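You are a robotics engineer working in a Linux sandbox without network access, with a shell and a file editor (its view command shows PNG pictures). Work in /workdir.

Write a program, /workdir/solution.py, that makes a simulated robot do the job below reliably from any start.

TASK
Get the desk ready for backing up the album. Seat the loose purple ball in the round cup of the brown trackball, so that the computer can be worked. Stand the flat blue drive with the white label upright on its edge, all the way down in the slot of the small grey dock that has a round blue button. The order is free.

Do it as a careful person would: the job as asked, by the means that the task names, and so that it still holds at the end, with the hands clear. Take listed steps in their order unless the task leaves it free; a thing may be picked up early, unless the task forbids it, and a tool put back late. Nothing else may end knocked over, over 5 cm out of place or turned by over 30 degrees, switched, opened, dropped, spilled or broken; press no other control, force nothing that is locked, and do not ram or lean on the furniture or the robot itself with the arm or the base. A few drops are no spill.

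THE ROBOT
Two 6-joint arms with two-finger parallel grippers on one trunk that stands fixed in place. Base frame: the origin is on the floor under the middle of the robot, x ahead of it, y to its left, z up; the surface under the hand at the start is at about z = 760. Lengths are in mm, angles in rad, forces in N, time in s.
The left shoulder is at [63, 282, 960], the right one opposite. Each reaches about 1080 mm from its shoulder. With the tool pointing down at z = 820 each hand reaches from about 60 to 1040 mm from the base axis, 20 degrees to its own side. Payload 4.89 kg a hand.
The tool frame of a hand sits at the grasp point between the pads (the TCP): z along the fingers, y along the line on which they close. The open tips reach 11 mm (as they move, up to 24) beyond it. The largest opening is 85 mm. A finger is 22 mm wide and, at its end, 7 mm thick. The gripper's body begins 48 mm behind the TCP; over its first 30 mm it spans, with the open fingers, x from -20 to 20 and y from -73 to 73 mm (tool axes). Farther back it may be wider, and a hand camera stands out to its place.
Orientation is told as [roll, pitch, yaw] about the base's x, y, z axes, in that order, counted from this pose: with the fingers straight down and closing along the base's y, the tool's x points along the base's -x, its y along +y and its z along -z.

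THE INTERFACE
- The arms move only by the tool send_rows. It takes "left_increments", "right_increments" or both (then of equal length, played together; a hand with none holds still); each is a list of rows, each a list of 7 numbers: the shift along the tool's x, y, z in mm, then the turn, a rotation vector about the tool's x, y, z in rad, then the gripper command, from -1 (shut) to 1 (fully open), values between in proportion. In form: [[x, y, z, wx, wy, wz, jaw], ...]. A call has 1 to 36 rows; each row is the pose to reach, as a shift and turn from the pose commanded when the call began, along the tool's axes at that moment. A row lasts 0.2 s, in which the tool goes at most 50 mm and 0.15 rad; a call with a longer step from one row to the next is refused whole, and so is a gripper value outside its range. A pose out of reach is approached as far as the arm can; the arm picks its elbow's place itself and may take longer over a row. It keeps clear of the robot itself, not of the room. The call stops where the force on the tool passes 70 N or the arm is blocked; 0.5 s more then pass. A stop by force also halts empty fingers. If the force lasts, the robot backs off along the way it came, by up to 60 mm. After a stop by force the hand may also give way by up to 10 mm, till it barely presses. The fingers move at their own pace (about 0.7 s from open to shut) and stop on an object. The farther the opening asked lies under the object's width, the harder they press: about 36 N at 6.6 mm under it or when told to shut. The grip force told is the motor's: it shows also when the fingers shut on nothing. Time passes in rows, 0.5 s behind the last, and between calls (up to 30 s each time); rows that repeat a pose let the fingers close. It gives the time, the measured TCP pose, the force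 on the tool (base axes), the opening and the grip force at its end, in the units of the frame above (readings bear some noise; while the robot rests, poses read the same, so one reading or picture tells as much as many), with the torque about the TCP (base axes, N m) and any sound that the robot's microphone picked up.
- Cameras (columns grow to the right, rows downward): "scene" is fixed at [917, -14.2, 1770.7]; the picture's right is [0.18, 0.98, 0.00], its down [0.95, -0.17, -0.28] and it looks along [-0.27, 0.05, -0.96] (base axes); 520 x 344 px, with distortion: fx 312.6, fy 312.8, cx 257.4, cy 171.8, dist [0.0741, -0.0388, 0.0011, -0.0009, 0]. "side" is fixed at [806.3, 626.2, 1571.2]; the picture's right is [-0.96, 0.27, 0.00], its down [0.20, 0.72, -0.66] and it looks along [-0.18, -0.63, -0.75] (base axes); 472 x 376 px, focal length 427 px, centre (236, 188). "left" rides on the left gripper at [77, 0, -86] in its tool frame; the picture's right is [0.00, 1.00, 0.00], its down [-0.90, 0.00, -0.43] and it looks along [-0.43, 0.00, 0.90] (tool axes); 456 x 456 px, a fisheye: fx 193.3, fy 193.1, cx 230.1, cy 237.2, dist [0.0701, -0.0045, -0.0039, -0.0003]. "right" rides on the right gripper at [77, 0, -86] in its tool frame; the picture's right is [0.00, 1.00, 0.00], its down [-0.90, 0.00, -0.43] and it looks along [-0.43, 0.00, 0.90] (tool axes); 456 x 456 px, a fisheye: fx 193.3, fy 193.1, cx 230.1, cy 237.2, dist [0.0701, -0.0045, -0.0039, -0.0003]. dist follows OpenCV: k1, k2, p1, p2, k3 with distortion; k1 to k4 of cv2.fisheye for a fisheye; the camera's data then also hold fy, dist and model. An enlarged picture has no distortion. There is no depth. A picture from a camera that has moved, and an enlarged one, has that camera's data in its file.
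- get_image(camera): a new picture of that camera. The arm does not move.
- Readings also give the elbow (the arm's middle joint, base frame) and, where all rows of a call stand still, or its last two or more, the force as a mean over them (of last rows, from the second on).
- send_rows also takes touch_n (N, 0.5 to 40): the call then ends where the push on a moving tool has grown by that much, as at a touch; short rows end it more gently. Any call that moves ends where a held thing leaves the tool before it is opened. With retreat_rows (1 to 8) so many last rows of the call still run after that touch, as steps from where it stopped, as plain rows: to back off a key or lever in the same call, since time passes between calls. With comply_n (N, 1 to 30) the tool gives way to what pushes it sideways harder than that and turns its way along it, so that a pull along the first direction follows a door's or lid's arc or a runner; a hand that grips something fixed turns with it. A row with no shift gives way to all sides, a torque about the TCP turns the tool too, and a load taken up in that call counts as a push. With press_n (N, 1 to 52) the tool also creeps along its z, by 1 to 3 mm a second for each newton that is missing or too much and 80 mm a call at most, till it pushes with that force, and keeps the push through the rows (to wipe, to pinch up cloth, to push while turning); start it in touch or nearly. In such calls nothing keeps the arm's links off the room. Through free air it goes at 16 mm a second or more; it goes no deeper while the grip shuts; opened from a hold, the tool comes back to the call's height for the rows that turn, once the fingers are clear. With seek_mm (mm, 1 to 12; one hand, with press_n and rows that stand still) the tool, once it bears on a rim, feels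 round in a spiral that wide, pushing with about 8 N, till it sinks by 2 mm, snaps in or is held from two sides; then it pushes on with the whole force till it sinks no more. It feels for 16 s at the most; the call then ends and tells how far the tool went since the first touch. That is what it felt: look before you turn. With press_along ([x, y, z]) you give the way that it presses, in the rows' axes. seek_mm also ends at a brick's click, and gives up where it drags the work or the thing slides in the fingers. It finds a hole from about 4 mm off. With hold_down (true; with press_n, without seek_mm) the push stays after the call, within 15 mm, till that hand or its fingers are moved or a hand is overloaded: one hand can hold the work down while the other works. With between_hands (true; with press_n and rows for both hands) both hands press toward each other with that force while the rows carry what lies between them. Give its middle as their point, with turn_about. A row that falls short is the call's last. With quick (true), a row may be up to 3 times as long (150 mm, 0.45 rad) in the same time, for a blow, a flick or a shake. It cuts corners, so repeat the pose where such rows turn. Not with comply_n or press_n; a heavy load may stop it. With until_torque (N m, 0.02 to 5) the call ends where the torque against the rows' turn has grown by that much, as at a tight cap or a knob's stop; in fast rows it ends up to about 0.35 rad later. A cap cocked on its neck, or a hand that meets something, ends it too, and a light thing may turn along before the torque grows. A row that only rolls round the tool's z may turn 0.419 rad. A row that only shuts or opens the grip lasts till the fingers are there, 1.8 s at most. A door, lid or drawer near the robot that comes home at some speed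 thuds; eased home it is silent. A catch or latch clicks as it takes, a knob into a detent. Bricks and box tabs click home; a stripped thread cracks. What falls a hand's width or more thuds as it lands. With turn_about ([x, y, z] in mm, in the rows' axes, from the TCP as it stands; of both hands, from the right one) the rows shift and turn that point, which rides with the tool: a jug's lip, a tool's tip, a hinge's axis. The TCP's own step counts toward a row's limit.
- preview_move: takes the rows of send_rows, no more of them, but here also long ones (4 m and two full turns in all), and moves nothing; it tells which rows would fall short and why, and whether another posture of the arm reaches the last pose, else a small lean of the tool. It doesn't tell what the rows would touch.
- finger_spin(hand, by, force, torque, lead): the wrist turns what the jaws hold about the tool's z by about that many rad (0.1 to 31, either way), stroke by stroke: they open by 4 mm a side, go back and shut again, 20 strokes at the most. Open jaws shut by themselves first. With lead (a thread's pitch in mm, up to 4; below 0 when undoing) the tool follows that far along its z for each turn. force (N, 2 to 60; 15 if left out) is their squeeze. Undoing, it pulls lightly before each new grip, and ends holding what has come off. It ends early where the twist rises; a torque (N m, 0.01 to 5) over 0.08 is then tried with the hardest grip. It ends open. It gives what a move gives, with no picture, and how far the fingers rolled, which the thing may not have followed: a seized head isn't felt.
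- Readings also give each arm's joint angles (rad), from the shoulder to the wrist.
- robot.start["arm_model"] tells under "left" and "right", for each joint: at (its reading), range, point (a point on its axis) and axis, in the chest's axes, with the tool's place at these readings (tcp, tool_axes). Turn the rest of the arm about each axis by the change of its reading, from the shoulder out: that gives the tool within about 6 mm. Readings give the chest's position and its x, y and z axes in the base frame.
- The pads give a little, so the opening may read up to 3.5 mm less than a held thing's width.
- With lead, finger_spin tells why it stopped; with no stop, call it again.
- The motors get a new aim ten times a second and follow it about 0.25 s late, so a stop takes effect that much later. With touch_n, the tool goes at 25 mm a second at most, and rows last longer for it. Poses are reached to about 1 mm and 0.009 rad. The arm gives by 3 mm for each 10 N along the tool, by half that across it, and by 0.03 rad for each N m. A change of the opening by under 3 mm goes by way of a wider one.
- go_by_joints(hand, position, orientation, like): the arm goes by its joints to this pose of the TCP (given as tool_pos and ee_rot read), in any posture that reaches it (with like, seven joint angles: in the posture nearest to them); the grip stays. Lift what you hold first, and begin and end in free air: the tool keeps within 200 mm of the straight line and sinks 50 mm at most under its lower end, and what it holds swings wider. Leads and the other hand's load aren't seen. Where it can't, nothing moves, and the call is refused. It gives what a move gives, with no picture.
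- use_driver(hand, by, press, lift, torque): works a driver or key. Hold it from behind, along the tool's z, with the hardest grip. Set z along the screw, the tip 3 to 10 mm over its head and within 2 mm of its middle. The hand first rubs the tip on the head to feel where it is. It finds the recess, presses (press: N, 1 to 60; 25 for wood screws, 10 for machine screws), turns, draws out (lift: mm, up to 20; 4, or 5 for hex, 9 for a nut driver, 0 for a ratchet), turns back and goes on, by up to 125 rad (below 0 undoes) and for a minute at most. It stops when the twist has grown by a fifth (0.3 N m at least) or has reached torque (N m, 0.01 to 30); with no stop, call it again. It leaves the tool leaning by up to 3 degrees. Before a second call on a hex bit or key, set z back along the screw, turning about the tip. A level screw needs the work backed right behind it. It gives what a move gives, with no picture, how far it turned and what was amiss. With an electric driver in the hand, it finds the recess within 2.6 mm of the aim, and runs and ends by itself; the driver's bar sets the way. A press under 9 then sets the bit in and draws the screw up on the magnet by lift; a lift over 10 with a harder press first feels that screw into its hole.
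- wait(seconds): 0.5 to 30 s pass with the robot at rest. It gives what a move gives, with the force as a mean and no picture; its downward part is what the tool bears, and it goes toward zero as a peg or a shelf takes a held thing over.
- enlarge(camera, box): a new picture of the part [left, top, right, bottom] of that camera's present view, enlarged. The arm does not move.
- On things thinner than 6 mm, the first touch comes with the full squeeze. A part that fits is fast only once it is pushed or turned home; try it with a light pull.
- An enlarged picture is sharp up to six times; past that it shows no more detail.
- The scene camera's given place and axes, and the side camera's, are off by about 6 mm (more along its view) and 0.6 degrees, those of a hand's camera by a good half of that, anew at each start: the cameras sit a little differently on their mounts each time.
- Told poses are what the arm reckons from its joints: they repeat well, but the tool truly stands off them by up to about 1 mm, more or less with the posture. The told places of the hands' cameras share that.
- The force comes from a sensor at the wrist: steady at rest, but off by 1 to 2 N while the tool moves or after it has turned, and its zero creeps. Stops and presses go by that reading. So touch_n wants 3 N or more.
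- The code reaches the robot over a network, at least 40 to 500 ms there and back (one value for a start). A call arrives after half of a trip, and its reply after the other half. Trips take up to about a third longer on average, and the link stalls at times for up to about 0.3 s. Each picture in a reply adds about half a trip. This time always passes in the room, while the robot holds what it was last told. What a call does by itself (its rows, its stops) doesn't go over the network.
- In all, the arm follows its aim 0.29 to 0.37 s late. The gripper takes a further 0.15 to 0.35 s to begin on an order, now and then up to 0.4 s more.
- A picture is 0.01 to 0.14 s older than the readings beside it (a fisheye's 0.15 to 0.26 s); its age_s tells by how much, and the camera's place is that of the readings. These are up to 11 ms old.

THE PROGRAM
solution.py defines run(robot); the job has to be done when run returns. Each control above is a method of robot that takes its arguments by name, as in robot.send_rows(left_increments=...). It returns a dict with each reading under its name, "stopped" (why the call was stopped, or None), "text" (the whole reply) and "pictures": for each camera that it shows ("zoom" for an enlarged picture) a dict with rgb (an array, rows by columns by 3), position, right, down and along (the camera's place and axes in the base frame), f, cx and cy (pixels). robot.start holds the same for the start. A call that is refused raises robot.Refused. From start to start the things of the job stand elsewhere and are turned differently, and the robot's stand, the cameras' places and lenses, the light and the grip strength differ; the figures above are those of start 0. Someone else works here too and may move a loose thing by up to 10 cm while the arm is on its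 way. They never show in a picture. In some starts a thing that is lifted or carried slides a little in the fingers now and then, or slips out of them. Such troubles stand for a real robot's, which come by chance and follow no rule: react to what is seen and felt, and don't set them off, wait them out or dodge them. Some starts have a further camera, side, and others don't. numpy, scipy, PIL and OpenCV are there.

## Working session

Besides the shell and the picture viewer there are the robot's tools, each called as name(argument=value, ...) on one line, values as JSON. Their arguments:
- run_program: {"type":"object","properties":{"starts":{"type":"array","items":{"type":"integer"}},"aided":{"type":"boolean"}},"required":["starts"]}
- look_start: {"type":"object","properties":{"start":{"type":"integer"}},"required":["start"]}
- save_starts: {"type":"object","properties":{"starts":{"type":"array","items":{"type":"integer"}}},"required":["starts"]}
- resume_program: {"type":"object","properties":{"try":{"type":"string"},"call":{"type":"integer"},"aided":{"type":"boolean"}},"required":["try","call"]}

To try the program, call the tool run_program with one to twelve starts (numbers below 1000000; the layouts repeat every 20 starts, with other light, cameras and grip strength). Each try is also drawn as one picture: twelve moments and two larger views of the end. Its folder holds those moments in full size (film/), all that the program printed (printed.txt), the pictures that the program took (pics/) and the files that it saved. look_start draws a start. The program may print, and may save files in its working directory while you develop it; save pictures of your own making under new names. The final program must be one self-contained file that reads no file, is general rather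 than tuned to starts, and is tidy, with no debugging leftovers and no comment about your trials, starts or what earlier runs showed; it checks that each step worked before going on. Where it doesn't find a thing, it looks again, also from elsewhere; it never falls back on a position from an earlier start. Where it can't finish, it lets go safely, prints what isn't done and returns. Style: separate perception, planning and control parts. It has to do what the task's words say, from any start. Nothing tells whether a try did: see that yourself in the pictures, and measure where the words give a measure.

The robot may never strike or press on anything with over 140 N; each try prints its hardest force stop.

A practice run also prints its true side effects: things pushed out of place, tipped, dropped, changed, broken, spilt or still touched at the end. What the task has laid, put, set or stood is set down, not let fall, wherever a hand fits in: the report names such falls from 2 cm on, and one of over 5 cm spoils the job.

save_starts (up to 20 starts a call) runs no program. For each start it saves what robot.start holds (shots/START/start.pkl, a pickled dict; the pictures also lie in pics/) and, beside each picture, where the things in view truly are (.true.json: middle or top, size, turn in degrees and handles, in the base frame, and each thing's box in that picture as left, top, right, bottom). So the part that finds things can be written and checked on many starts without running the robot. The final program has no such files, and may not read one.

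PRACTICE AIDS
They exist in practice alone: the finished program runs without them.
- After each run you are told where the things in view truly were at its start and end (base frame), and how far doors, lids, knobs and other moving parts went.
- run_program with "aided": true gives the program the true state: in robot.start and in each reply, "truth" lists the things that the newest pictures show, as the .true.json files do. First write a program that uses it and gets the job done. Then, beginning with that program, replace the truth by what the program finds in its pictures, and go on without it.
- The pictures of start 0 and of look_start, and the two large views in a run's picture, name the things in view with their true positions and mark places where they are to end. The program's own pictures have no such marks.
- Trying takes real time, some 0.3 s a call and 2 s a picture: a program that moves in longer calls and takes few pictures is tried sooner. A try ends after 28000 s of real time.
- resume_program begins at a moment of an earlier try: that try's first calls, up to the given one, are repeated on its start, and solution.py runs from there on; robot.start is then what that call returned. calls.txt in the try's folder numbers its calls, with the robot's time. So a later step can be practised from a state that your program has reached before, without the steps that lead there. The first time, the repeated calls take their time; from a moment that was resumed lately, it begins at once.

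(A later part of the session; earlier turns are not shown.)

View /workdir/dev/t.png

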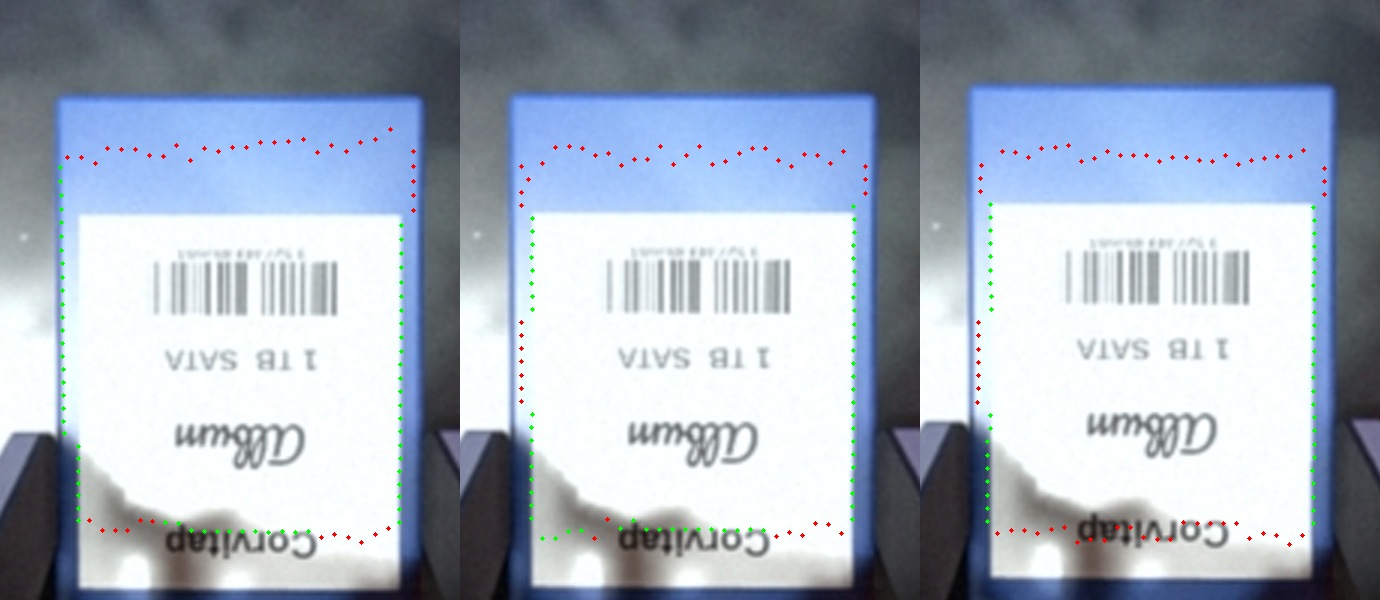

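```bash
cd /workdir && ls -la . src dev && cat dev/build.sh && cat src/a_head.py src/b_see.py
```

```text
.:
total 36
drwxr-xr-x  8 agent agent 4096 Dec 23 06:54 .
drwxr-xr-x 22 root  root  4096 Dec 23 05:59 ..
drwxr-xr-x  2 agent agent 4096 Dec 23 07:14 dev
drwxr-xr-x  2 agent agent 4096 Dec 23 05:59 pics
drwxr-xr-x 29 agent agent 4096 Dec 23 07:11 runs
drwxr-xr-x 22 agent agent 4096 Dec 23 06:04 shots
-rw-r--r--  1 agent agent 4013 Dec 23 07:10 solution.py
drwxr-xr-x  2 agent agent 4096 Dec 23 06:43 src
drwxr-xr-x  3 agent agent 4096 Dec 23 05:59 start0

dev:
total 13104
drwxr-xr-x 2 agent agent    4096 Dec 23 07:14 .
drwxr-xr-x 8 agent agent    4096 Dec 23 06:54 ..
-rwxr-xr-x 1 agent agent     306 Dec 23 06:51 brief.sh
-rwxr-xr-x 1 agent agent     263 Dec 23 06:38 build.sh
-rw-r--r-- 1 agent agent    1368 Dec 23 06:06 e1.py
-rw-r--r-- 1 agent agent    2483 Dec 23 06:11 e2.py
-rw-r--r-- 1 agent agent    1670 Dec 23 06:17 e3.py
-rw-r--r-- 1 agent agent     369 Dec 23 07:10 e4.py
-rw-r--r-- 1 agent agent    1617 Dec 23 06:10 kin.py
-rw-r--r-- 1 agent agent    2300 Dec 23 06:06 lib0.py
-rw-r--r-- 1 agent agent    3644 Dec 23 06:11 lib1.py
-rw-r--r-- 1 agent agent     915 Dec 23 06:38 load.py
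-rw-r--r-- 1 agent agent 3362175 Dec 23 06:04 m0.png
-rw-r--r-- 1 agent agent 3500210 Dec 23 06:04 m1.png
-rw-r--r-- 1 agent agent 3606502 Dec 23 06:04 m2.png
-rw-r--r-- 1 agent agent 1082455 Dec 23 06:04 m3.png
-rw-r--r-- 1 agent agent     586 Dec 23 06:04 mont.py
-rw-r--r-- 1 agent agent    1433 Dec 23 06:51 notes.py
-rw-r--r-- 1 agent agent     805 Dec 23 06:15 pv.py
-rw-r--r-- 1 agent agent     706 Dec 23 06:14 q1.py
-rw-r--r-- 1 agent agent     637 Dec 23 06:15 q2.py
-rw-r--r-- 1 agent agent     586 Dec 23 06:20 q3.py
-rw-r--r-- 1 agent agent    1129 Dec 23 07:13 q4.py
-rw-r--r-- 1 agent agent     902 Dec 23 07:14 q5.py
-rw-r--r-- 1 agent agent    1046 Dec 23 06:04 summ.py
-rw-r--r-- 1 agent agent  885314 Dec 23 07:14 t.png
-rw-r--r-- 1 agent agent  122582 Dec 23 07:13 t2.png
-rw-r--r-- 1 agent agent  730619 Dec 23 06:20 t3.png
-rw-r--r-- 1 agent agent    1184 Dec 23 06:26 t_ball.py
-rw-r--r-- 1 agent agent    1074 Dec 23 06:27 t_bare.py
-rw-r--r-- 1 agent agent    1112 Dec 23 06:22 t_coarse.py
-rw-r--r-- 1 agent agent     805 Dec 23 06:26 t_fine.py
-rw-r--r-- 1 agent agent     683 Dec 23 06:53 t_map.py
-rw-r--r-- 1 agent agent    1434 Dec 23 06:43 t_plan.py
-rw-r--r-- 1 agent agent     582 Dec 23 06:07 tile.py

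src:
total 72
drwxr-xr-x 2 agent agent  4096 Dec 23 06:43 .
drwxr-xr-x 8 agent agent  4096 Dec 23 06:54 ..
-rw-r--r-- 1 agent agent  2732 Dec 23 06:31 a_head.py
-rw-r--r-- 1 agent agent 18082 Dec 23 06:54 b_see.py
-rw-r--r-- 1 agent agent 15987 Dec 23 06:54 c_plan.py
-rw-r--r-- 1 agent agent  4674 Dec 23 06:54 d_control.py
-rw-r--r-- 1 agent agent 15105 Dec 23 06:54 e_job.py
#!/bin/sh
# usage: build.sh dev|final
cd /workdir
if [ "$1" = final ]; then cat src/[a-e]_*.py | grep -v '^ *note(' > solution.py; else cat src/[a-e]_*.py dev/notes.py > solution.py; fi
python3 -m py_compile solution.py && rm -rf __pycache__ && wc -l solution.py
"""Seat the ball in the trackball's cup and stand the drive in the dock's slot.

Parts: geometry, perception (pictures to poses), planning (poses to paths), control (paths
to robot calls) and the job, which strings them together. Lengths in mm, angles in rad.
"""
from collections import namedtuple
from itertools import product

import cv2
import numpy as np
from scipy.optimize import least_squares
from scipy.spatial.transform import Rotation

# Sizes of the things. The drive's frame: x to its plug, z out of its label, origin in its
# middle. The dock's: x to the side that the label must face, origin in the slot's mouth.
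DESK_Z = 760.0
BALL_RADIUS = 27.5
CUP_RIM, CUP_FLOOR = 31.0, 8.0
DRIVE_LENGTH, DRIVE_WIDTH, DRIVE_THICKNESS = 100.0, 70.0, 9.5
DOCK_HEIGHT, SLOT_DEPTH = 46.0, 33.0
CLUTTER_HEIGHT = 62.0

# The gripper: its widest opening, half a finger's width, and where along z the pads hold.
WIDEST, HALF_FINGER, PAD_MIDDLE = 85.0, 11.0, 12.0

# ======================================================================================
# Geometry
# ======================================================================================

X, Y, UP = np.eye(3)
TOOL_DOWN = np.diag([-1.0, 1.0, -1.0])


def unit(v):
    return v / np.linalg.norm(v, axis=-1, keepdims=True)


def turned(rotation_vector):
    return Rotation.from_rotvec(rotation_vector).as_matrix()


def bearing(v):
    return float(np.arctan2(v[1], v[0]))


def level_distance(a, b):
    return float(np.hypot(a[0] - b[0], a[1] - b[1]))


class Pose:
    """A place p and axes R (columns); a @ b chains two poses."""

    def __init__(self, p=(0, 0, 0), R=np.eye(3)):
        self.p, self.R = np.array(p, float), np.array(R, float)

    @staticmethod
    def level(x, y, z, yaw=0.0):
        return Pose((x, y, z), turned(UP * yaw))

    def __matmul__(self, other):
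        return Pose(self.R @ other.p + self.p, self.R @ other.R)

    def __call__(self, points):
        return np.asarray(points, float) @ self.R.T + self.p

    def inverse(self):
        return Pose(-self.R.T @ self.p, self.R.T)

    def shifted(self, shift):
        return Pose(self.p + shift, self.R)

    def nudged(self, step):
        """Shifted by step[:3] and turned by step[3:], both in the pose's own axes."""
        return self @ Pose(step[:3], turned(step[3:]))

    def step_to(self, other):
        local = self.inverse() @ other
        return np.r_[local.p, Rotation.from_matrix(local.R).as_rotvec()]

    def gap_to(self, other):
        """Distance and angle to another pose."""
        step = self.step_to(other)
        return float(np.linalg.norm(step[:3])), float(np.linalg.norm(step[3:]))

    @property
    def yaw(self):
        return bearing(self.R[:, 0])


# ======================================================================================
# Perception
# ======================================================================================

def camera_pose(picture):
    axes = np.stack([picture["right"], picture["down"], picture["along"]], 1)
    return Pose(picture["position"], Rotation.from_matrix(axes).as_matrix())


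def to_pixels(picture, local):
    """Pixels of points given in the camera's own frame; NaN for those out of its field."""
    x, y, z = np.moveaxis(local, -1, 0)
    k = picture.get("dist")
    if picture.get("model") == "fisheye":
        r = np.hypot(x, y) + 1e-9
        t = np.arctan2(r, z)
        scale = t * np.polyval([k[3], k[2], k[1], k[0], 1], t * t) / r
        a, b, seen = x * scale, y * scale, t < 1.08
    else:
        a, b = x / np.maximum(z, 1), y / np.maximum(z, 1)
        r2 = a * a + b * b
        seen = (z > 1) & (r2 < (9.0 if k is None else 1.7))
        if k is not None:
            scale = np.polyval([k[4], k[1], k[0], 1], r2)
            a, b = (a * scale + 2 * k[2] * a * b + k[3] * (r2 + 2 * a * a),
                    b * scale + 2 * k[3] * a * b + k[2] * (r2 + 2 * b * b))
    pixels = np.stack([picture["cx"] + picture["f"] * a,
                       picture["cy"] + picture.get("fy", picture["f"]) * b], -1)
    return np.where(seen[..., None], pixels, np.nan)


class View:
    """One picture with its camera's pose, corrected by the known error of the mount."""

    def __init__(self, picture, mount_error=np.zeros(6)):
        self.picture = picture
        self.told = camera_pose(picture)
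        self.camera = self.told.nudged(mount_error)
        self.rgb = cv2.GaussianBlur(np.asarray(picture["rgb"], np.float32), (0, 0), 0.7)

    def project(self, points, camera=None):
        return to_pixels(self.picture, (camera or self.camera).inverse()(points))

    def sample(self, pixels):
        """Colours at a 2-D array of pixels, and which of them lie in the picture."""
        pixels = np.nan_to_num(pixels, nan=-9.0).astype(np.float32)
        height, width = self.rgb.shape[:2]
        inside = ((pixels >= 0) & (pixels <= [width - 1, height - 1])).all(-1)
        return cv2.remap(self.rgb, pixels, None, cv2.INTER_LINEAR,
                         borderMode=cv2.BORDER_REPLICATE), inside

    def rectify(self, plane, half, cell):
        """The picture laid on a plane's xy: rows go along its x, columns along its y."""
        x, y = plane_grid(half, cell)
        return self.sample(self.project(plane(np.stack([x, y, 0 * x], -1))))


def plane_grid(half, cell):
    n = int(half / cell)
    return np.mgrid[-n:n + 1, -n:n + 1] * float(cell)


def cue(rgb, name):
    """A measure of brightness or hue that depends little on how strong the light is."""
    r, g, b = np.moveaxis(np.log(rgb + 10), -1, 0)
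    return {"light": lambda: (r + g + b) / 3, "blue": lambda: b - r,
            "brown": lambda: r - b, "purple": lambda: (r + b) / 2 - g - 0.3 * np.abs(b - r)}[name]()


class Box(namedtuple("Box", "x0 x1 y0 y1")):
    def covers(self, x, y):
        return (x > self.x0) & (x < self.x1) & (y > self.y0) & (y < self.y1)

    def border(self):
        """Points along the border, and the outward direction at each."""
        xs = np.linspace(self.x0 + 2, self.x1 - 2, int((self.x1 - self.x0) / 2.5))
        ys = np.linspace(self.y0 + 2, self.y1 - 2, int((self.y1 - self.y0) / 2.5))
        rows = [(x, y, 0, 0, s, 0) for y, s in ((self.y0, -1), (self.y1, 1)) for x in xs]
        rows += [(x, y, 0, s, 0, 0) for x, s in ((self.x0, -1), (self.x1, 1)) for y in ys]
        return np.hsplit(np.array(rows, float), 2)


class Disc(namedtuple("Disc", "x y radius")):
    def covers(self, x, y):
        return np.hypot(x - self.x, y - self.y) < self.radius

    def border(self):
        angles = np.linspace(0, 2 * np.pi, int(self.radius * 3), endpoint=False)
        outward = np.stack([np.cos(angles), np.sin(angles), 0 * angles], 1)
        return outward * self.radius + [self.x, self.y, 0], outward


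# A Pattern tells how a cue varies over an area, as a sum of (shape, amount); a picture that
# varies by less than `faint` there counts less. An Edge is a shape's border, with the cue that
# falls (sign -1) or rises (+1) outward across it; with no cue, any change of colour will do.
# A Model has both, in a plane that lies `face` above the thing's origin.
Pattern = namedtuple("Pattern", "cue area paint faint")
Edge = namedtuple("Edge", "shape cue sign")
Model = namedtuple("Model", "name radius rest face period patterns edges is_sphere")

LABEL, CASE = Box(-43.1, 27.1, -30.2, 30.2), Box(-50, 50, -35, 35)
SLOT, DOCK_TOP, BUTTON = Box(-7, 7, -37, 37), Box(-29, 61, -55, 55), Disc(42.5, -28, 7)
BALL_DISC, CUP_HOLE, CUP_RING = Disc(0, 0, BALL_RADIUS), Disc(0, 0, 30), Disc(0, 0, 37)

DRIVE = Model("drive", 70, DRIVE_THICKNESS / 2, DRIVE_THICKNESS / 2, 2 * np.pi,
              [Pattern("light", CASE, [(LABEL, 1), (Box(8, 19, -18, 18), -0.3)], 0.08),
               Pattern("blue", Box(-56, 56, -41, 41), [(CASE, 1), (LABEL, -1)], 0.05)],
              [Edge(LABEL, "light", -1)], False)
DOCKED_DRIVE = DRIVE._replace(patterns=[
    Pattern("light", Box(-50, 12, -35, 35), [(LABEL, 1)], 0.08),
    Pattern("blue", Box(-50, 12, -35, 35), [(LABEL, -1)], 0.05)])
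DOCK = Model("dock", 82, DOCK_HEIGHT, 0, 2 * np.pi,
             [Pattern("light", Box(-25, 57, -50, 50),
                      [(SLOT, -1), (Box(11.5, 15, -27, 27), 0.5), (Box(23.5, 27, -19, 19), 0.4),
                       (BUTTON, 0.2)], 0.04),
              Pattern("blue", Box(10, 57, -50, 50), [(BUTTON, 1)], 0.02)],
             [Edge(SLOT, "light", 1), Edge(DOCK_TOP, None, 0)], False)
CUP = Model("cup", 56, CUP_RIM, 0, 0,
            [Pattern("light", Disc(0, 0, 52), [(CUP_HOLE, -0.6), (CUP_RING, -0.4)], 0.1),
             Pattern("brown", Disc(0, 0, 52), [(CUP_RING, -1)], 0.05)],
            [Edge(CUP_RING, None, 0)], False)
BALL = Model("ball", 42, BALL_RADIUS, 0, 0,
             [Pattern("purple", Disc(0, 0, 40), [(BALL_DISC, 1)], 0.12)],
             [Edge(BALL_DISC, "purple", -1)], True)


def pattern_scores(image, pattern, radius, cell, yaw):
    """Normalised correlation of a rectified cue with the pattern, turned by yaw."""
    x, y = plane_grid(radius, cell)
    area, paint = 0.0, 0.0
    for dx, dy in product(np.array([-1, 0, 1]) * cell / 3, repeat=2):
        u = np.cos(yaw) * (x + dx) + np.sin(yaw) * (y + dy)
        v = np.cos(yaw) * (y + dy) - np.sin(yaw) * (x + dx)
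        area = area + pattern.area.covers(u, v)
        paint = paint + sum(amount * shape.covers(u, v) for shape, amount in pattern.paint)
    weight = area / area.sum()
    paint = paint - (weight * paint).sum()
    paint = paint / np.sqrt((weight * paint ** 2).sum())
    match, mean, square = (cv2.filter2D(a, -1, b.astype(np.float32)) for a, b in
                           ((image, weight * paint), (image, weight), (image ** 2, weight)))
    return match / np.sqrt(np.maximum(square - mean ** 2, 0) + pattern.faint ** 2)


def detect(view, model, around, half, cell, turn_by=np.pi, count=1):
    """The best (score, pose) of a model that lies in the plane of `around`, near that pose."""
    rgb, inside = view.rectify(around.nudged([0, 0, model.face, 0, 0, 0]), half + model.radius, cell)
    cues = [cue(rgb, pattern.cue) for pattern in model.patterns]
    turn_by = min(turn_by, model.period / 2)
    yaws = np.linspace(-turn_by, turn_by, 2 * int(np.ceil(turn_by / (0.06 * cell))) + 1)
    scores = np.array([np.mean([pattern_scores(image, pattern, model.radius, cell, yaw)
                                for image, pattern in zip(cues, model.patterns)], 0) for yaw in yaws])
    x, y = plane_grid(half + model.radius, cell)
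    core = np.ones((int(model.radius / cell),) * 2, np.uint8)
    allowed = (cv2.erode(inside.astype(np.uint8), core) > 0) & (np.maximum(abs(x), abs(y)) <= half)
    best = np.where(allowed, scores.max(0), -1)
    found = []
    for _ in range(count):
        at = np.unravel_index(best.argmax(), best.shape)
        yaw = yaws[scores[:, at[0], at[1]].argmax()]
        found.append((float(best[at]), around @ Pose.level(x[at], y[at], 0, yaw)))
        best[np.hypot(x - x[at], y - y[at]) < model.radius] = -1
    return found


def outline(model, edge, pose, camera):
    """An edge's points and outward directions in the base frame, as a camera sees it."""
    points, outward = edge.shape.border()
    if model.is_sphere:
        sight = camera.p - pose.p
        sine = edge.shape.radius / np.linalg.norm(sight)
        across = unit(np.cross(sight, camera.R[:, 0]))
        axes = np.stack([np.cross(across, unit(sight)), across, unit(sight)], 1)
        pose, points = Pose(pose.p + sight * sine ** 2, axes), points * np.sqrt(1 - sine ** 2)
    return pose(points + UP * model.face), outward @ pose.R.T


def trace_edge(view, camera, edge, points, outward, reach):
    """Looks across an edge at each point: the pixel found, the way across (per mm), a weight."""
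    along = np.cross(outward, np.cross(outward[0], outward[len(outward) // 2 + len(outward) // 4]))
    offsets = np.arange(-reach - 0.3, reach + 0.31, 0.1)
    rgb, inside = 0.0, True
    for side in np.linspace(-1, 1, 5):
        strip = (points + side * unit(along))[:, None] + offsets[:, None] * outward[:, None]
        colours, seen = view.sample(view.project(strip, camera))
        rgb, inside = rgb + colours / 5, inside & seen.all(1)
    brightness = rgb.mean(-1)
    values = (rgb if edge.cue is None else brightness[..., None] if edge.cue == "light"
              else cue(rgb, edge.cue)[..., None])
    slope = values[:, 6:] - values[:, :-6]
    slope = np.linalg.norm(slope, axis=-1) if edge.cue is None else edge.sign * slope[..., 0]
    if edge.cue in (None, "light"):
        slope = slope / (brightness.mean(1, keepdims=True) + 10)
    offsets = offsets[3:-3]
    peak = (slope * (1 - 0.3 * (offsets / reach) ** 2)).argmax(1)
    strength = slope[np.arange(len(peak)), peak]
    near = np.abs(offsets - offsets[peak][:, None]) < 0.55
    mass = np.maximum(slope - 0.7 * strength[:, None], 0) * near + 1e-9
    found = points + outward * ((mass * offsets).sum(1) / mass.sum(1))[:, None]
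    pixels = view.project(found, camera)
    tangent = unit(view.project(found + unit(along), camera) - pixels)
    across = tangent[:, ::-1] * [1, -1]
    across /= picture_scale(view, points)
    weight = np.clip(strength / 0.08, 0, 1) * inside * (peak > 0) * (peak < len(offsets) - 1)
    return np.nan_to_num(pixels), np.nan_to_num(across), weight


def picture_scale(view, points):
    """Pixels to the mm at these points."""
    return view.picture["f"] / np.linalg.norm(points.mean(0) - view.camera.p)


Fit = namedtuple("Fit", "pose mount_error support")


def fit_edges(views, model, pose, play, mount_error=None, seen_at=None):
    """Refines a pose till the model's edges lie on those in the views.

    `play` is the uncertainty of each of the pose's six freedoms. Given a mount_error, that is
    fitted too, with a small error of the arm for each view; `seen_at` then holds the pose that
    each view gave alone. The support is the share of edge points that agree, in the worst view.
    """
    spread = np.array(play, float)
    if mount_error is not None:
        spread = np.r_[spread, 3.0, 3.0, 5.0, [0.005] * 3, ([0.3] * 3 + [0.001] * 3) * len(views)]
    free = spread > 0

    def unpack(x):
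        full = np.zeros(len(spread))
        full[free] = x * spread[free]
        if mount_error is None:
            return pose.nudged(full), None, [view.camera for view in views]
        mount = mount_error + full[6:12]
        return pose.nudged(full[:6]), mount, [view.told.nudged(mount + wobble) for view, wobble
                                              in zip(views, full[12:].reshape(-1, 6))]

    def each_edge(x, poses=None):
        placed, _, cameras = unpack(x)
        return [(view, camera, edge, *outline(model, edge, where, camera))
                for view, camera, where in zip(views, cameras, poses or [placed] * len(views))
                for edge in model.edges]

    def misses(x, traces):
        return np.concatenate([np.nan_to_num(((view.project(points, camera) - pixels) * across).sum(1))
                               for (view, camera, _, points, _), (pixels, across, _)
                               in zip(each_edge(x), traces)])

    x = np.zeros(free.sum())
    for reach, poses in ((3.0, seen_at), (2.0, None), (1.2, None), (1.2, None)):
        traces = [trace_edge(*edge, reach) for edge in each_edge(x, poses)]
        trust = np.concatenate([trace[2] for trace in traces])
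        for width in (reach, reach / 2, reach / 4):
            weight = trust / (1 + (misses(x, traces) / width) ** 2) / 0.4
            x = least_squares(lambda v: np.r_[weight * misses(v, traces), v], x,
                              method="lm", max_nfev=3 * len(x)).x
    agree = (np.abs(misses(x, traces)) < 0.6) & (trust > 0.3)
    return Fit(*unpack(x)[:2], float(agree.reshape(len(views), -1).mean(1).min()))


def find_clutter(view, middle, half, cell):
    """Marks the cells of the desk that show long, sharp edges, or aren't in the picture."""
    rgb, inside = view.rectify(middle, half, cell)
    layers = [cue(rgb, "light"), 2.5 * cue(rgb, "blue"), 1.7 * cue(rgb, "purple")]
    x, y = plane_grid(30, cell)
    strongest = 0.0
    for yaw in np.arange(24) * np.pi / 24:
        along, across = np.cos(yaw) * x + np.sin(yaw) * y, np.cos(yaw) * y - np.sin(yaw) * x
        kernel = across * np.exp(-across ** 2 / 18 - (along / 25) ** 4)
        kernel = (2 * kernel / np.abs(kernel).sum()).astype(np.float32)
        strongest = np.maximum(strongest, sum(cv2.filter2D(a, -1, kernel) ** 2 for a in layers))
    count, blobs, stats, _ = cv2.connectedComponentsWithStats((strongest > 0.21 ** 2).astype(np.uint8))
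    real = (stats[:, 2:4].max(1) * cell > 40) & np.isin(np.arange(count), blobs[strongest > 0.27 ** 2])
    return real[blobs] | ~inside


def locate(view, model, around, half, turn_by=np.pi, play=(5, 5, 1, 0, 0, 0.1)):
    """The exact pose of a thing near `around` in a close view, or None if it isn't there."""
    level = Pose.level(*around.p, around.yaw)
    score, pose = detect(view, model, level, half, 1.5, turn_by)[0]
    if score < 0.4:
        return None
    if model is DRIVE:
        return locate_lying_drive(view, pose)
    fit = fit_edges([view], model, pose, play[:5] + (play[5] if model.period else 0,))
    note("locate", model.name, score, fit.support, fit.pose)
    return fit.pose if fit.support > 0.55 else None


def fit_drive(view, guesses, half):
    """The drive's pose, free in all six ways, from whichever guess fits best; or None."""
    found = [detect(view, DRIVE, guess, half, 1.5, 0)[0] for guess in guesses]
    best = Fit(None, None, 0.8)
    for score, pose in sorted(found, key=lambda item: -item[0])[:5]:
        if score > 0.4 and best.support < 0.95:
            for _ in range(2):
                fit = fit_edges([view], DRIVE, pose, (5, 5, 10, 0.2, 0.2, 0.1))
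                pose = fit.pose
            note("fit drive", score, fit.support, pose, np.degrees(np.arccos(pose.R[2, 2])))
            best = max(best, fit, key=lambda item: item.support)
    return best.pose


def locate_lying_drive(view, guess):
    """Refines a level guess; the drive may also lie on something, or lean on it."""
    sight = (view.camera.p - guess.p) / (view.camera.p - guess.p)[2]
    others = [guess.shifted(sight * (DESK_Z + DRIVE.rest + rise - guess.p[2]))
              .nudged([0, 0, 0, tilt * np.cos(way), tilt * np.sin(way), 0])
              for tilt, rise in ((0.25, 10), (0.5, 20), (0.75, 28)) for way in np.arange(8) * np.pi / 4]
    others += [guess.shifted(sight * rise) for rise in (12, 30, 50)]
    pose = fit_drive(view, [guess], 3) or fit_drive(view, others, 12)
    if pose and pose.R[2, 2] > np.cos(0.04) and abs(pose.p[2] - DESK_Z - DRIVE.rest) < 4:
        return Pose.level(*(pose.p + sight * (DESK_Z + DRIVE.rest - pose.p[2]) / 2)[:2],
                          DESK_Z + DRIVE.rest, pose.yaw)
    return pose


def locate_held_drive(view, tool, grip):
    """The drive's pose in the tool's frame; it may have slid, or swung round the pads."""
    pads = Pose((0, 0, PAD_MIDDLE))
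    swung = [(tool @ pads.nudged([0, 0, 0, 0, swing, 0]) @ pads.inverse() @ grip).nudged([0, 0, depth, 0, 0, 0])
             for swing in np.radians(np.arange(-60, 61, 10)) for depth in (-8, 0, 8)]
    pose = fit_drive(view, [tool @ grip], 12) or fit_drive(view, swung, 24)
    note("held", pose and grip.step_to(tool.inverse() @ pose))
    return pose and tool.inverse() @ pose


def locate_held_ball(view, tool, nominal):
    """The ball's middle in the tool's frame; the nominal one if the fingers hide too much."""
    fit = fit_edges([view], BALL, detect(view, BALL, tool @ Pose(nominal), 15, 1.5)[0][1],
                    (5, 1, 5, 0, 0, 0))
    note("held ball", fit.support, tool.inverse()(fit.pose.p) - nominal)
    return tool.inverse()(fit.pose.p) if fit.support > 0.4 else nominal


def still_there(view, model, pose, share):
    """Whether that share of a partly hidden thing's edges shows where they were."""
    fit = fit_edges([view], model, pose, (1, 1, 0.5, 0, 0, 0))
    note("still there", model.name, fit.support, fit.pose.p - pose.p)
    return fit.support > share


def ball_is_seated(view, seat):
    score, pose = detect(view, BALL, Pose(seat), 15, 1.5)[0]
    fit = fit_edges([view], BALL, pose, (3, 3, 5, 0, 0, 0))
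    note("ball seated", score, fit.support, fit.pose.p - seat)
    return score > 0.45 and level_distance(fit.pose.p, seat) < 5 and fit.pose.p[2] < seat[2] + 6


def drive_is_seated(view, seat):
    score, pose = detect(view, DOCKED_DRIVE, seat, 24, 1.5, 0.1)[0]
    fit = fit_edges([view], DOCKED_DRIVE, pose, (5, 2, 1.5, 0.03, 0.05, 0.03))
    step = seat.step_to(fit.pose)
    note("drive seated", score, fit.support, step)
    return score > 0.5 and fit.support > 0.5 and abs(step[0]) < 4 and abs(step[3:]).max() < 0.15
```

```bash
cd /workdir && cat src/c_plan.py
```

```text
# ======================================================================================
# Planning
# ======================================================================================

Posture = namedtuple("Posture", "angles wrist slack links")

# Balls (x, y, z, radius) in the tool's frame that hold the fingers, and the rest of the hand.
FINGER_BALLS = np.array([(0, side * y, z, r) for side in (-1, 1)
                         for y, z, r in ((46, 2, 11), (50, -25, 14), (55, -55, 19))], float)
HAND_BALLS = np.array([(0, 0, -70, 30), (0, 0, -105, 42), (0, 0, -150, 44), (0, 0, -200, 45),
                       (77, 0, -90, 24), (-50, 0, -84, 30)], float)
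DRIVE_BALLS = np.array([(x, y, 0, 9) for x in (-44, 0, 44) for y in (-29, 0, 29)], float)
NO_LOAD = np.zeros((0, 4))

# How far each arm may swing out from straight ahead: a wall runs along the robot's right.
OUTWARD_SWING = {"left": 0.7, "right": 0.06}
ROOMY = 12.0


def tip_length(opening):
    """How far the fingertips reach beyond the TCP: they swing forward as they shut."""
    return np.sqrt(57 ** 2 - (opening / 2 - 5.1) ** 2) - 32.0


def moved_balls(pose, balls):
    return np.c_[pose(balls[:, :3]), balls[:, 3]]


class Arm:
    """Closed-form kinematics of one arm, in the elbow-up posture that it starts in."""

    def __init__(self, start, side):
        model = start["arm_model"][side]
        chest = Pose(start["chest position"], np.transpose(start["chest axes"]))
        point, axis = chest(model["point"]), np.array(model["axis"]) @ chest.R.T
        wrist = point[5] + axis[5] * ((point[6] - point[5]) @ axis[5])
        self.side, self.base = side, point[0]
        self.length = sum(np.linalg.norm(np.cross(point[b] - point[a], axis[1]))
                          for a, b in ((1, 3), (3, 4)))
        self.wrist_link = np.linalg.norm(wrist - point[5])
        self.hand_link = np.linalg.norm(chest(model["tcp"]) - wrist)
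        self.offset = (wrist - self.base) @ axis[1]
        self.forearm_offset = (point[4] - point[5]) @ axis[1]
        self.spin_limit = np.abs(model["range"][6]).min()

    def heading(self, point):
        """The way that the arm must point to have its wrist over this point."""
        away = max(level_distance(point, self.base), abs(self.offset))
        return bearing(point - self.base) - np.arcsin(self.offset / away)

    @staticmethod
    def axes(angles):
        """The tool's axes for the arm's heading and the wrist's pitch, roll and spin."""
        return turned(UP * angles[0]) @ Rotation.from_euler("YXZ", angles[1:]).as_matrix() @ TOOL_DOWN

    def posture(self, tool):
        wrist = tool.p - self.hand_link * tool.R[:, 2]
        heading = self.heading(wrist)
        plane = turned(UP * heading)
        m = plane.T @ tool.R @ TOOL_DOWN
        pitch, roll = np.arctan2(m[0, 2], m[2, 2]), -np.arcsin(np.clip(m[1, 2], -1, 1))
        knee = wrist - self.wrist_link * (plane @ [np.cos(pitch), 0, -np.sin(pitch)])
        stretch = np.linalg.norm(np.cross(knee - self.base, plane[:, 1]))
        links = np.array([[*wrist, 60], [*knee, 56], [*(knee + self.forearm_offset * plane[:, 1]), 64]])
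        angles = np.array([heading, pitch, roll, np.arctan2(m[1, 0], m[1, 1])])
        return Posture(angles, wrist, self.length - stretch, links)

    def can_hold(self, tool, spare=1.0):
        """Whether a pose is in reach, with the wrist above whatever may stand on the desk."""
        (heading, _, _, spin), _, slack, links = self.posture(tool)
        hand = moved_balls(tool, HAND_BALLS)
        return (slack > 4 + 10 * spare and abs(spin) < self.spin_limit - 0.02 - 0.06 * spare
                and -np.sign(self.offset) * heading < OUTWARD_SWING[self.side] - 0.02 * spare
                and (links[:, 2] - links[:, 3]).min() > DESK_Z + CLUTTER_HEIGHT + 6 + 4 * spare
                and (hand[:, 2] - hand[:, 3]).min() > DESK_Z + 2 + 2 * spare)

    def line(self, start, goal):
        """A path, as a function of 0..1, on which the wrist goes straight and never unwinds."""
        a, b = self.posture(start), self.posture(goal)
        if start.gap_to(goal)[1] < 0.3:
            step = start.step_to(goal)
            return lambda t: start.nudged(step * t)

        def at(t):
            axes = self.axes(a.angles + (b.angles - a.angles) * t)
            place = a.wrist + (b.wrist - a.wrist) * t + self.hand_link * axes[:, 2]
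            return Pose((*place[:2], start.p[2] + (goal.p[2] - start.p[2]) * t), axes)
        return at


def samples(path, count=12):
    return [path(t) for t in np.linspace(0, 1, count + 1)]


class DeskMap:
    """Where the desk is bare. All else counts as being CLUTTER_HEIGHT tall."""

    MIDDLE, HALF, CELL = Pose((780, 80, DESK_Z + 15)), 480, 3

    def __init__(self, view=None):
        self.x, self.y = plane_grid(self.HALF, self.CELL) + self.MIDDLE.p[:2, None, None]
        self.known = np.zeros(self.x.shape, bool)
        self.seen = find_clutter(view, self.MIDDLE, self.HALF, self.CELL) if view else ~self.known
        self.measure()

    def cells_under(self, pose, shape):
        local = pose.inverse()(np.stack([self.x, self.y, 0 * self.x], -1))
        return shape.covers(local[..., 0], local[..., 1])

    def measure(self):
        """Fills the outlines, and finds each cell's distance from the nearest clutter."""
        def distances(marks):
            return self.CELL * cv2.distanceTransform((~marks).astype(np.uint8), cv2.DIST_L2, 5)
        wide = distances(self.seen) > 36
        _, areas, stats, _ = cv2.connectedComponentsWithStats(wide.astype(np.uint8))
        wide &= stats[areas, cv2.CC_STAT_AREA] * self.CELL ** 2 > 100 ** 2
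        self.room = distances((distances(wide) > 36) | self.known)

    def add(self, pose, shape):
        self.known |= self.cells_under(pose, shape)
        self.measure()

    def erase(self, pose, shape):
        self.seen &= ~self.cells_under(pose, shape)
        self.measure()

    def room_at(self, points):
        cells = (points[:, :2] - [self.x[0, 0], self.y[0, 0]]) / self.CELL
        rows, columns = np.clip(np.round(cells).astype(int), 0, len(self.room) - 1).T
        return self.room[rows, columns]

    def clearance(self, tool, load=NO_LOAD):
        """The least distance of the hand and its load from the clutter, up to ROOMY."""
        balls = moved_balls(tool, np.r_[FINGER_BALLS, HAND_BALLS, load])
        room, above = self.room_at(balls), balls[:, 2] - DESK_Z - CLUTTER_HEIGHT
        distance = np.where(room > 0, np.hypot(room, np.maximum(above, 0)), above)
        return min(float((distance - balls[:, 3]).min()), ROOMY)


def plan_route(arm, desk, start, goal, load=NO_LOAD):
    """The lowest way up, across and down that clears the clutter; None if none is in reach."""
    wanted = min(desk.clearance(start, load), desk.clearance(goal, load)) - 2
    best, best_room = None, -np.inf
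    for height in (None, 50, 100, 130, 160, 200):
        stops = [start, goal]
        if height is not None:
            stops[1:1] = [end.shifted(UP * (DESK_Z + height - end.p[2])) for end in (start, goal)
                          if end.p[2] < DESK_Z + height - 2]
        legs = [arm.line(a, b) for a, b in zip(stops, stops[1:])]
        poses = [pose for leg in legs for pose in samples(leg)[1:]]
        lowest = min((moved_balls(pose, load)[:, 2].min(initial=np.inf) for pose in poses))
        if lowest < DESK_Z + 8 or not all(arm.can_hold(pose, 0) for pose in poses):
            continue
        room = min(desk.clearance(pose, load) for pose in poses)
        if room >= wanted:
            return legs
        if room > best_room:
            best, best_room = legs, room
    return best


def plan_view(arm, point, spin=0.0, distance=100.0):
    """A pose from which the hand's camera sees the point past the fingers, or None."""
    for lean, aside in product(np.arange(0.15, 1.0, 0.1), (45, 20)):
        axes = arm.axes([arm.heading(point), -lean, 0, spin])
        tool = Pose(point - axes @ [aside, 0, distance], axes)
        tool.p[2] = max(tool.p[2], DESK_Z + CLUTTER_HEIGHT + 45)
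        if arm.can_hold(tool, 1.5):
            return tool
    return None


def plan_rise(arm, tool, height):
    """The pose at that height over the tool, drawn toward the shoulder as far as reach needs."""
    inward = unit((arm.base - tool.p) * (1, 1, 0))
    above = [tool.shifted(UP * (height - tool.p[2]) + inward * back) for back in range(0, 200, 10)]
    return next((pose for pose in above if arm.posture(pose).slack > 8), above[0])


def plan_rest(arm):
    """A pose near the trunk, where the hand is clear of the desk and of the cameras' view."""
    return Pose((400, 320 if arm.side == "left" else -280, DESK_Z + 300), TOOL_DOWN)


# The ball is held by the fingertips, since the cup's rim comes nearly up to its middle.
BALL_IN_HAND = np.array([0, 0, tip_length(2 * BALL_RADIUS) - 9])
BALL_HOVER, DRIVE_HOVER = 75.0, 65.0


def plan_ball_hold(arm, desk, ball):
    """The tool's pose round a ball at this place that leans least and has most room, or None."""
    options = []
    for lean, spin in product((0, 0.2, 0.4, 0.6), (0, 0.5, -0.5, 1.0, -1.0, 1.57, -1.57)):
        axes = arm.axes([arm.heading(ball), -lean, 0, spin])
        tool = Pose(ball - axes @ BALL_IN_HAND, axes)
        if arm.can_hold(tool) and arm.can_hold(tool.shifted(UP * BALL_HOVER)):
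            options.append((desk.clearance(tool) - 60 * lean - 3 * abs(spin), tool))
    return max(options, key=lambda option: option[0])[1] if options else None


class Pinch(namedtuple("Pinch", "side lean camera")):
    """A hold across the lying drive's width. The tool leans along the drive, pointing to its
    plug if lean > 0, and its camera is on the plug's side if camera is +1."""

    def tool(self, drive):
        z = np.sin(self.lean) * X - np.cos(self.lean) * UP
        x = self.camera * (np.cos(self.lean) * X + np.sin(self.lean) * UP)
        corner = z * tip_length(DRIVE_WIDTH) - x * HALF_FINGER * self.camera * np.sign(self.lean)
        along = -30 * np.sign(self.lean) * (abs(self.lean) > 0.3) - corner[0]
        return drive @ Pose((along, 0, self.tip_drop(DRIVE_WIDTH) + 1 - DRIVE.rest), np.c_[x, np.cross(z, x), z])

    def tip_drop(self, opening):
        """How far the fingers' lowest corner lies under the TCP."""
        return tip_length(opening) * np.cos(self.lean) + HALF_FINGER * abs(np.sin(self.lean))

    def room(self, arm, desk, drive, spare=1.0):
        tool = self.tool(drive)
        in_reach = arm.can_hold(tool, spare) and arm.can_hold(tool.shifted(UP * DRIVE_HOVER), spare)
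        return desk.clearance(tool) if in_reach else -np.inf


def upright_in(dock, height):
    """The drive's pose, plug down and label to the dock's front, that far above its seat."""
    return dock @ Pose((0, 0, DRIVE_LENGTH / 2 - SLOT_DEPTH + height), np.c_[-UP, Y, X])


def lowest_corner(drive):
    half = np.array([DRIVE_LENGTH, DRIVE_WIDTH, DRIVE_THICKNESS]) / 2
    return drive.p[2] - np.abs(drive.R[2]) @ half


def can_dock(arm, dock, grip):
    """Whether a drive with this pose in the tool's frame can be put all the way in."""
    tools = [upright_in(dock, height) @ grip.inverse() for height in (0, SLOT_DEPTH + 25)]
    hand = moved_balls(tools[0], np.r_[FINGER_BALLS, HAND_BALLS])
    return (all(arm.can_hold(tool, 0) for tool in tools)
            and (hand[:, 2] - hand[:, 3]).min() > DESK_Z + CLUTTER_HEIGHT - 4)


def plan_dock_view(seat):
    """A pose in front of a drive that stands in the dock, with its label in the camera's view."""
    z = -unit(seat.R[:, 2] + UP)
    x = unit(seat.R[:, 2] - UP)
    return Pose(seat.p + UP * 20 - 90 * z, np.c_[x, np.cross(z, x), z])


def plan_docking_pinch(arm, desk, drive, dock, spare=1.0, spurned=()):
    """(room, pinch) for the best hold from which a quarter turn stands the drive in the slot."""
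    best = (-np.inf, None)
    for lean in np.radians((45, 41, 49)):
        pinch = Pinch(arm.side, lean, 1)
        room = pinch.room(arm, desk, drive, spare)
        if (room > best[0] + 2 and pinch not in spurned
                and can_dock(arm, dock, pinch.tool(drive).inverse() @ drive)):
            best = (room, pinch)
    return best


def swivel(pinch, drive, target, by, lift):
    """The path that carries the drive level from one place to another, turning it by `by`."""
    def at(t):
        place = drive.p + (target.p - drive.p) * t
        return pinch.tool(Pose.level(*place, drive.yaw + by * t)).shifted(UP * lift)
    return at


Transfer = namedtuple("Transfer", "room pinch target by lift")


def plan_spots(arm, desk, dock):
    """(cost, pose) of bare places and headings at which the drive can be taken for docking."""
    spots = []
    for x, y in product(range(600, 980, 30), range(-240, 270, 30)):
        bare = desk.room_at(np.array([[x, y]]))[0]
        if bare < 75:
            continue
        for turn in np.radians((-90, -70, -50, 50, 70, 90)):
            spot = Pose.level(x, y, DESK_Z + DRIVE.rest, arm.heading(np.array([x, y, 0])) + turn)
            room, _ = plan_docking_pinch(arm, desk, spot, dock, spare=3)
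            if room > 0:
                spots.append((level_distance(spot.p, dock.p) / 50 - 2 * room - min(bare, 120) / 5, spot))
    return spots


def plan_lift(arm, desk, pinch, drive, target, by):
    """The lowest height of a level carry that is clear and in reach, or None."""
    load = moved_balls(pinch.tool(drive).inverse() @ drive, DRIVE_BALLS)
    wanted = min(desk.clearance(pinch.tool(drive), load), 5) - 2
    for lift in (20, CLUTTER_HEIGHT + 20):
        poses = samples(swivel(pinch, drive, target, by, lift), 16)
        if (all(arm.can_hold(pose, 0.5) for pose in poses)
                and np.abs(np.diff([arm.posture(pose).angles[3] for pose in poses])).max() < 1
                and min(desk.clearance(pose, load) for pose in poses) >= wanted):
            return lift
    return None


def plan_transfer(arms, desk, drive, spots, spurned=()):
    """The best way to lay the drive on one of the spots, or at least nearer to them."""
    pinches = [Pinch(side, lean, camera) for side in arms for camera in (1, -1)
               for lean in np.radians((0, 15, -15, 25, -25, 35, -35, 44, -44))
               if lean * camera > -0.3]
    rooms = {pinch: pinch.room(arms[pinch.side], desk, drive) for pinch in pinches if pinch not in spurned}
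    enough = min(max(rooms.values()) - 5, 3)
    costs = {pinch: 8 * abs(pinch.lean) + 4 * (pinch.lean * pinch.camera < 0) - 2 * room
             for pinch, room in rooms.items() if room > enough}
    nearer = [(cost + spot.p[0] / 10, Pose(spot.p, drive.R)) for cost, spot in spots
              if spot.p[0] < drive.p[0] - 60]
    for targets in (spots, nearer):
        options = [(costs[pinch] + cost + 5 * abs(by) + level_distance(drive.p, target.p) / 40,
                    pinch, target, by) for pinch in costs for cost, target in targets
                   for by in (target.yaw - drive.yaw) % (2 * np.pi) - np.array([0, 2 * np.pi])]
        for _, pinch, target, by in sorted(options, key=lambda option: option[0])[:6000]:
            arm = arms[pinch.side]
            spin = arm.posture(pinch.tool(drive)).angles[3] + by
            if abs(spin) < arm.spin_limit + 0.6 and pinch.room(arm, desk, target) > 5:
                lift = plan_lift(arm, desk, pinch, drive, target, by)
                if lift:
                    return Transfer(rooms[pinch], pinch, target, by, lift)
    return None


def plan_next_move(arms, desk, drive, dock, spurned):
    """(pinch, transfer): how to take the drive, and where to lay it unless it can be docked so."""
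    room, pinch = plan_docking_pinch(arms["right"], desk, drive, dock, spurned=spurned)
    if room >= 8:
        return pinch, None
    transfer = plan_transfer(arms, desk, drive, plan_spots(arms["right"], desk, dock), spurned)
    if transfer is None or room > max(transfer.room - 2, 0):
        return pinch, None
    return transfer.pinch, transfer
```

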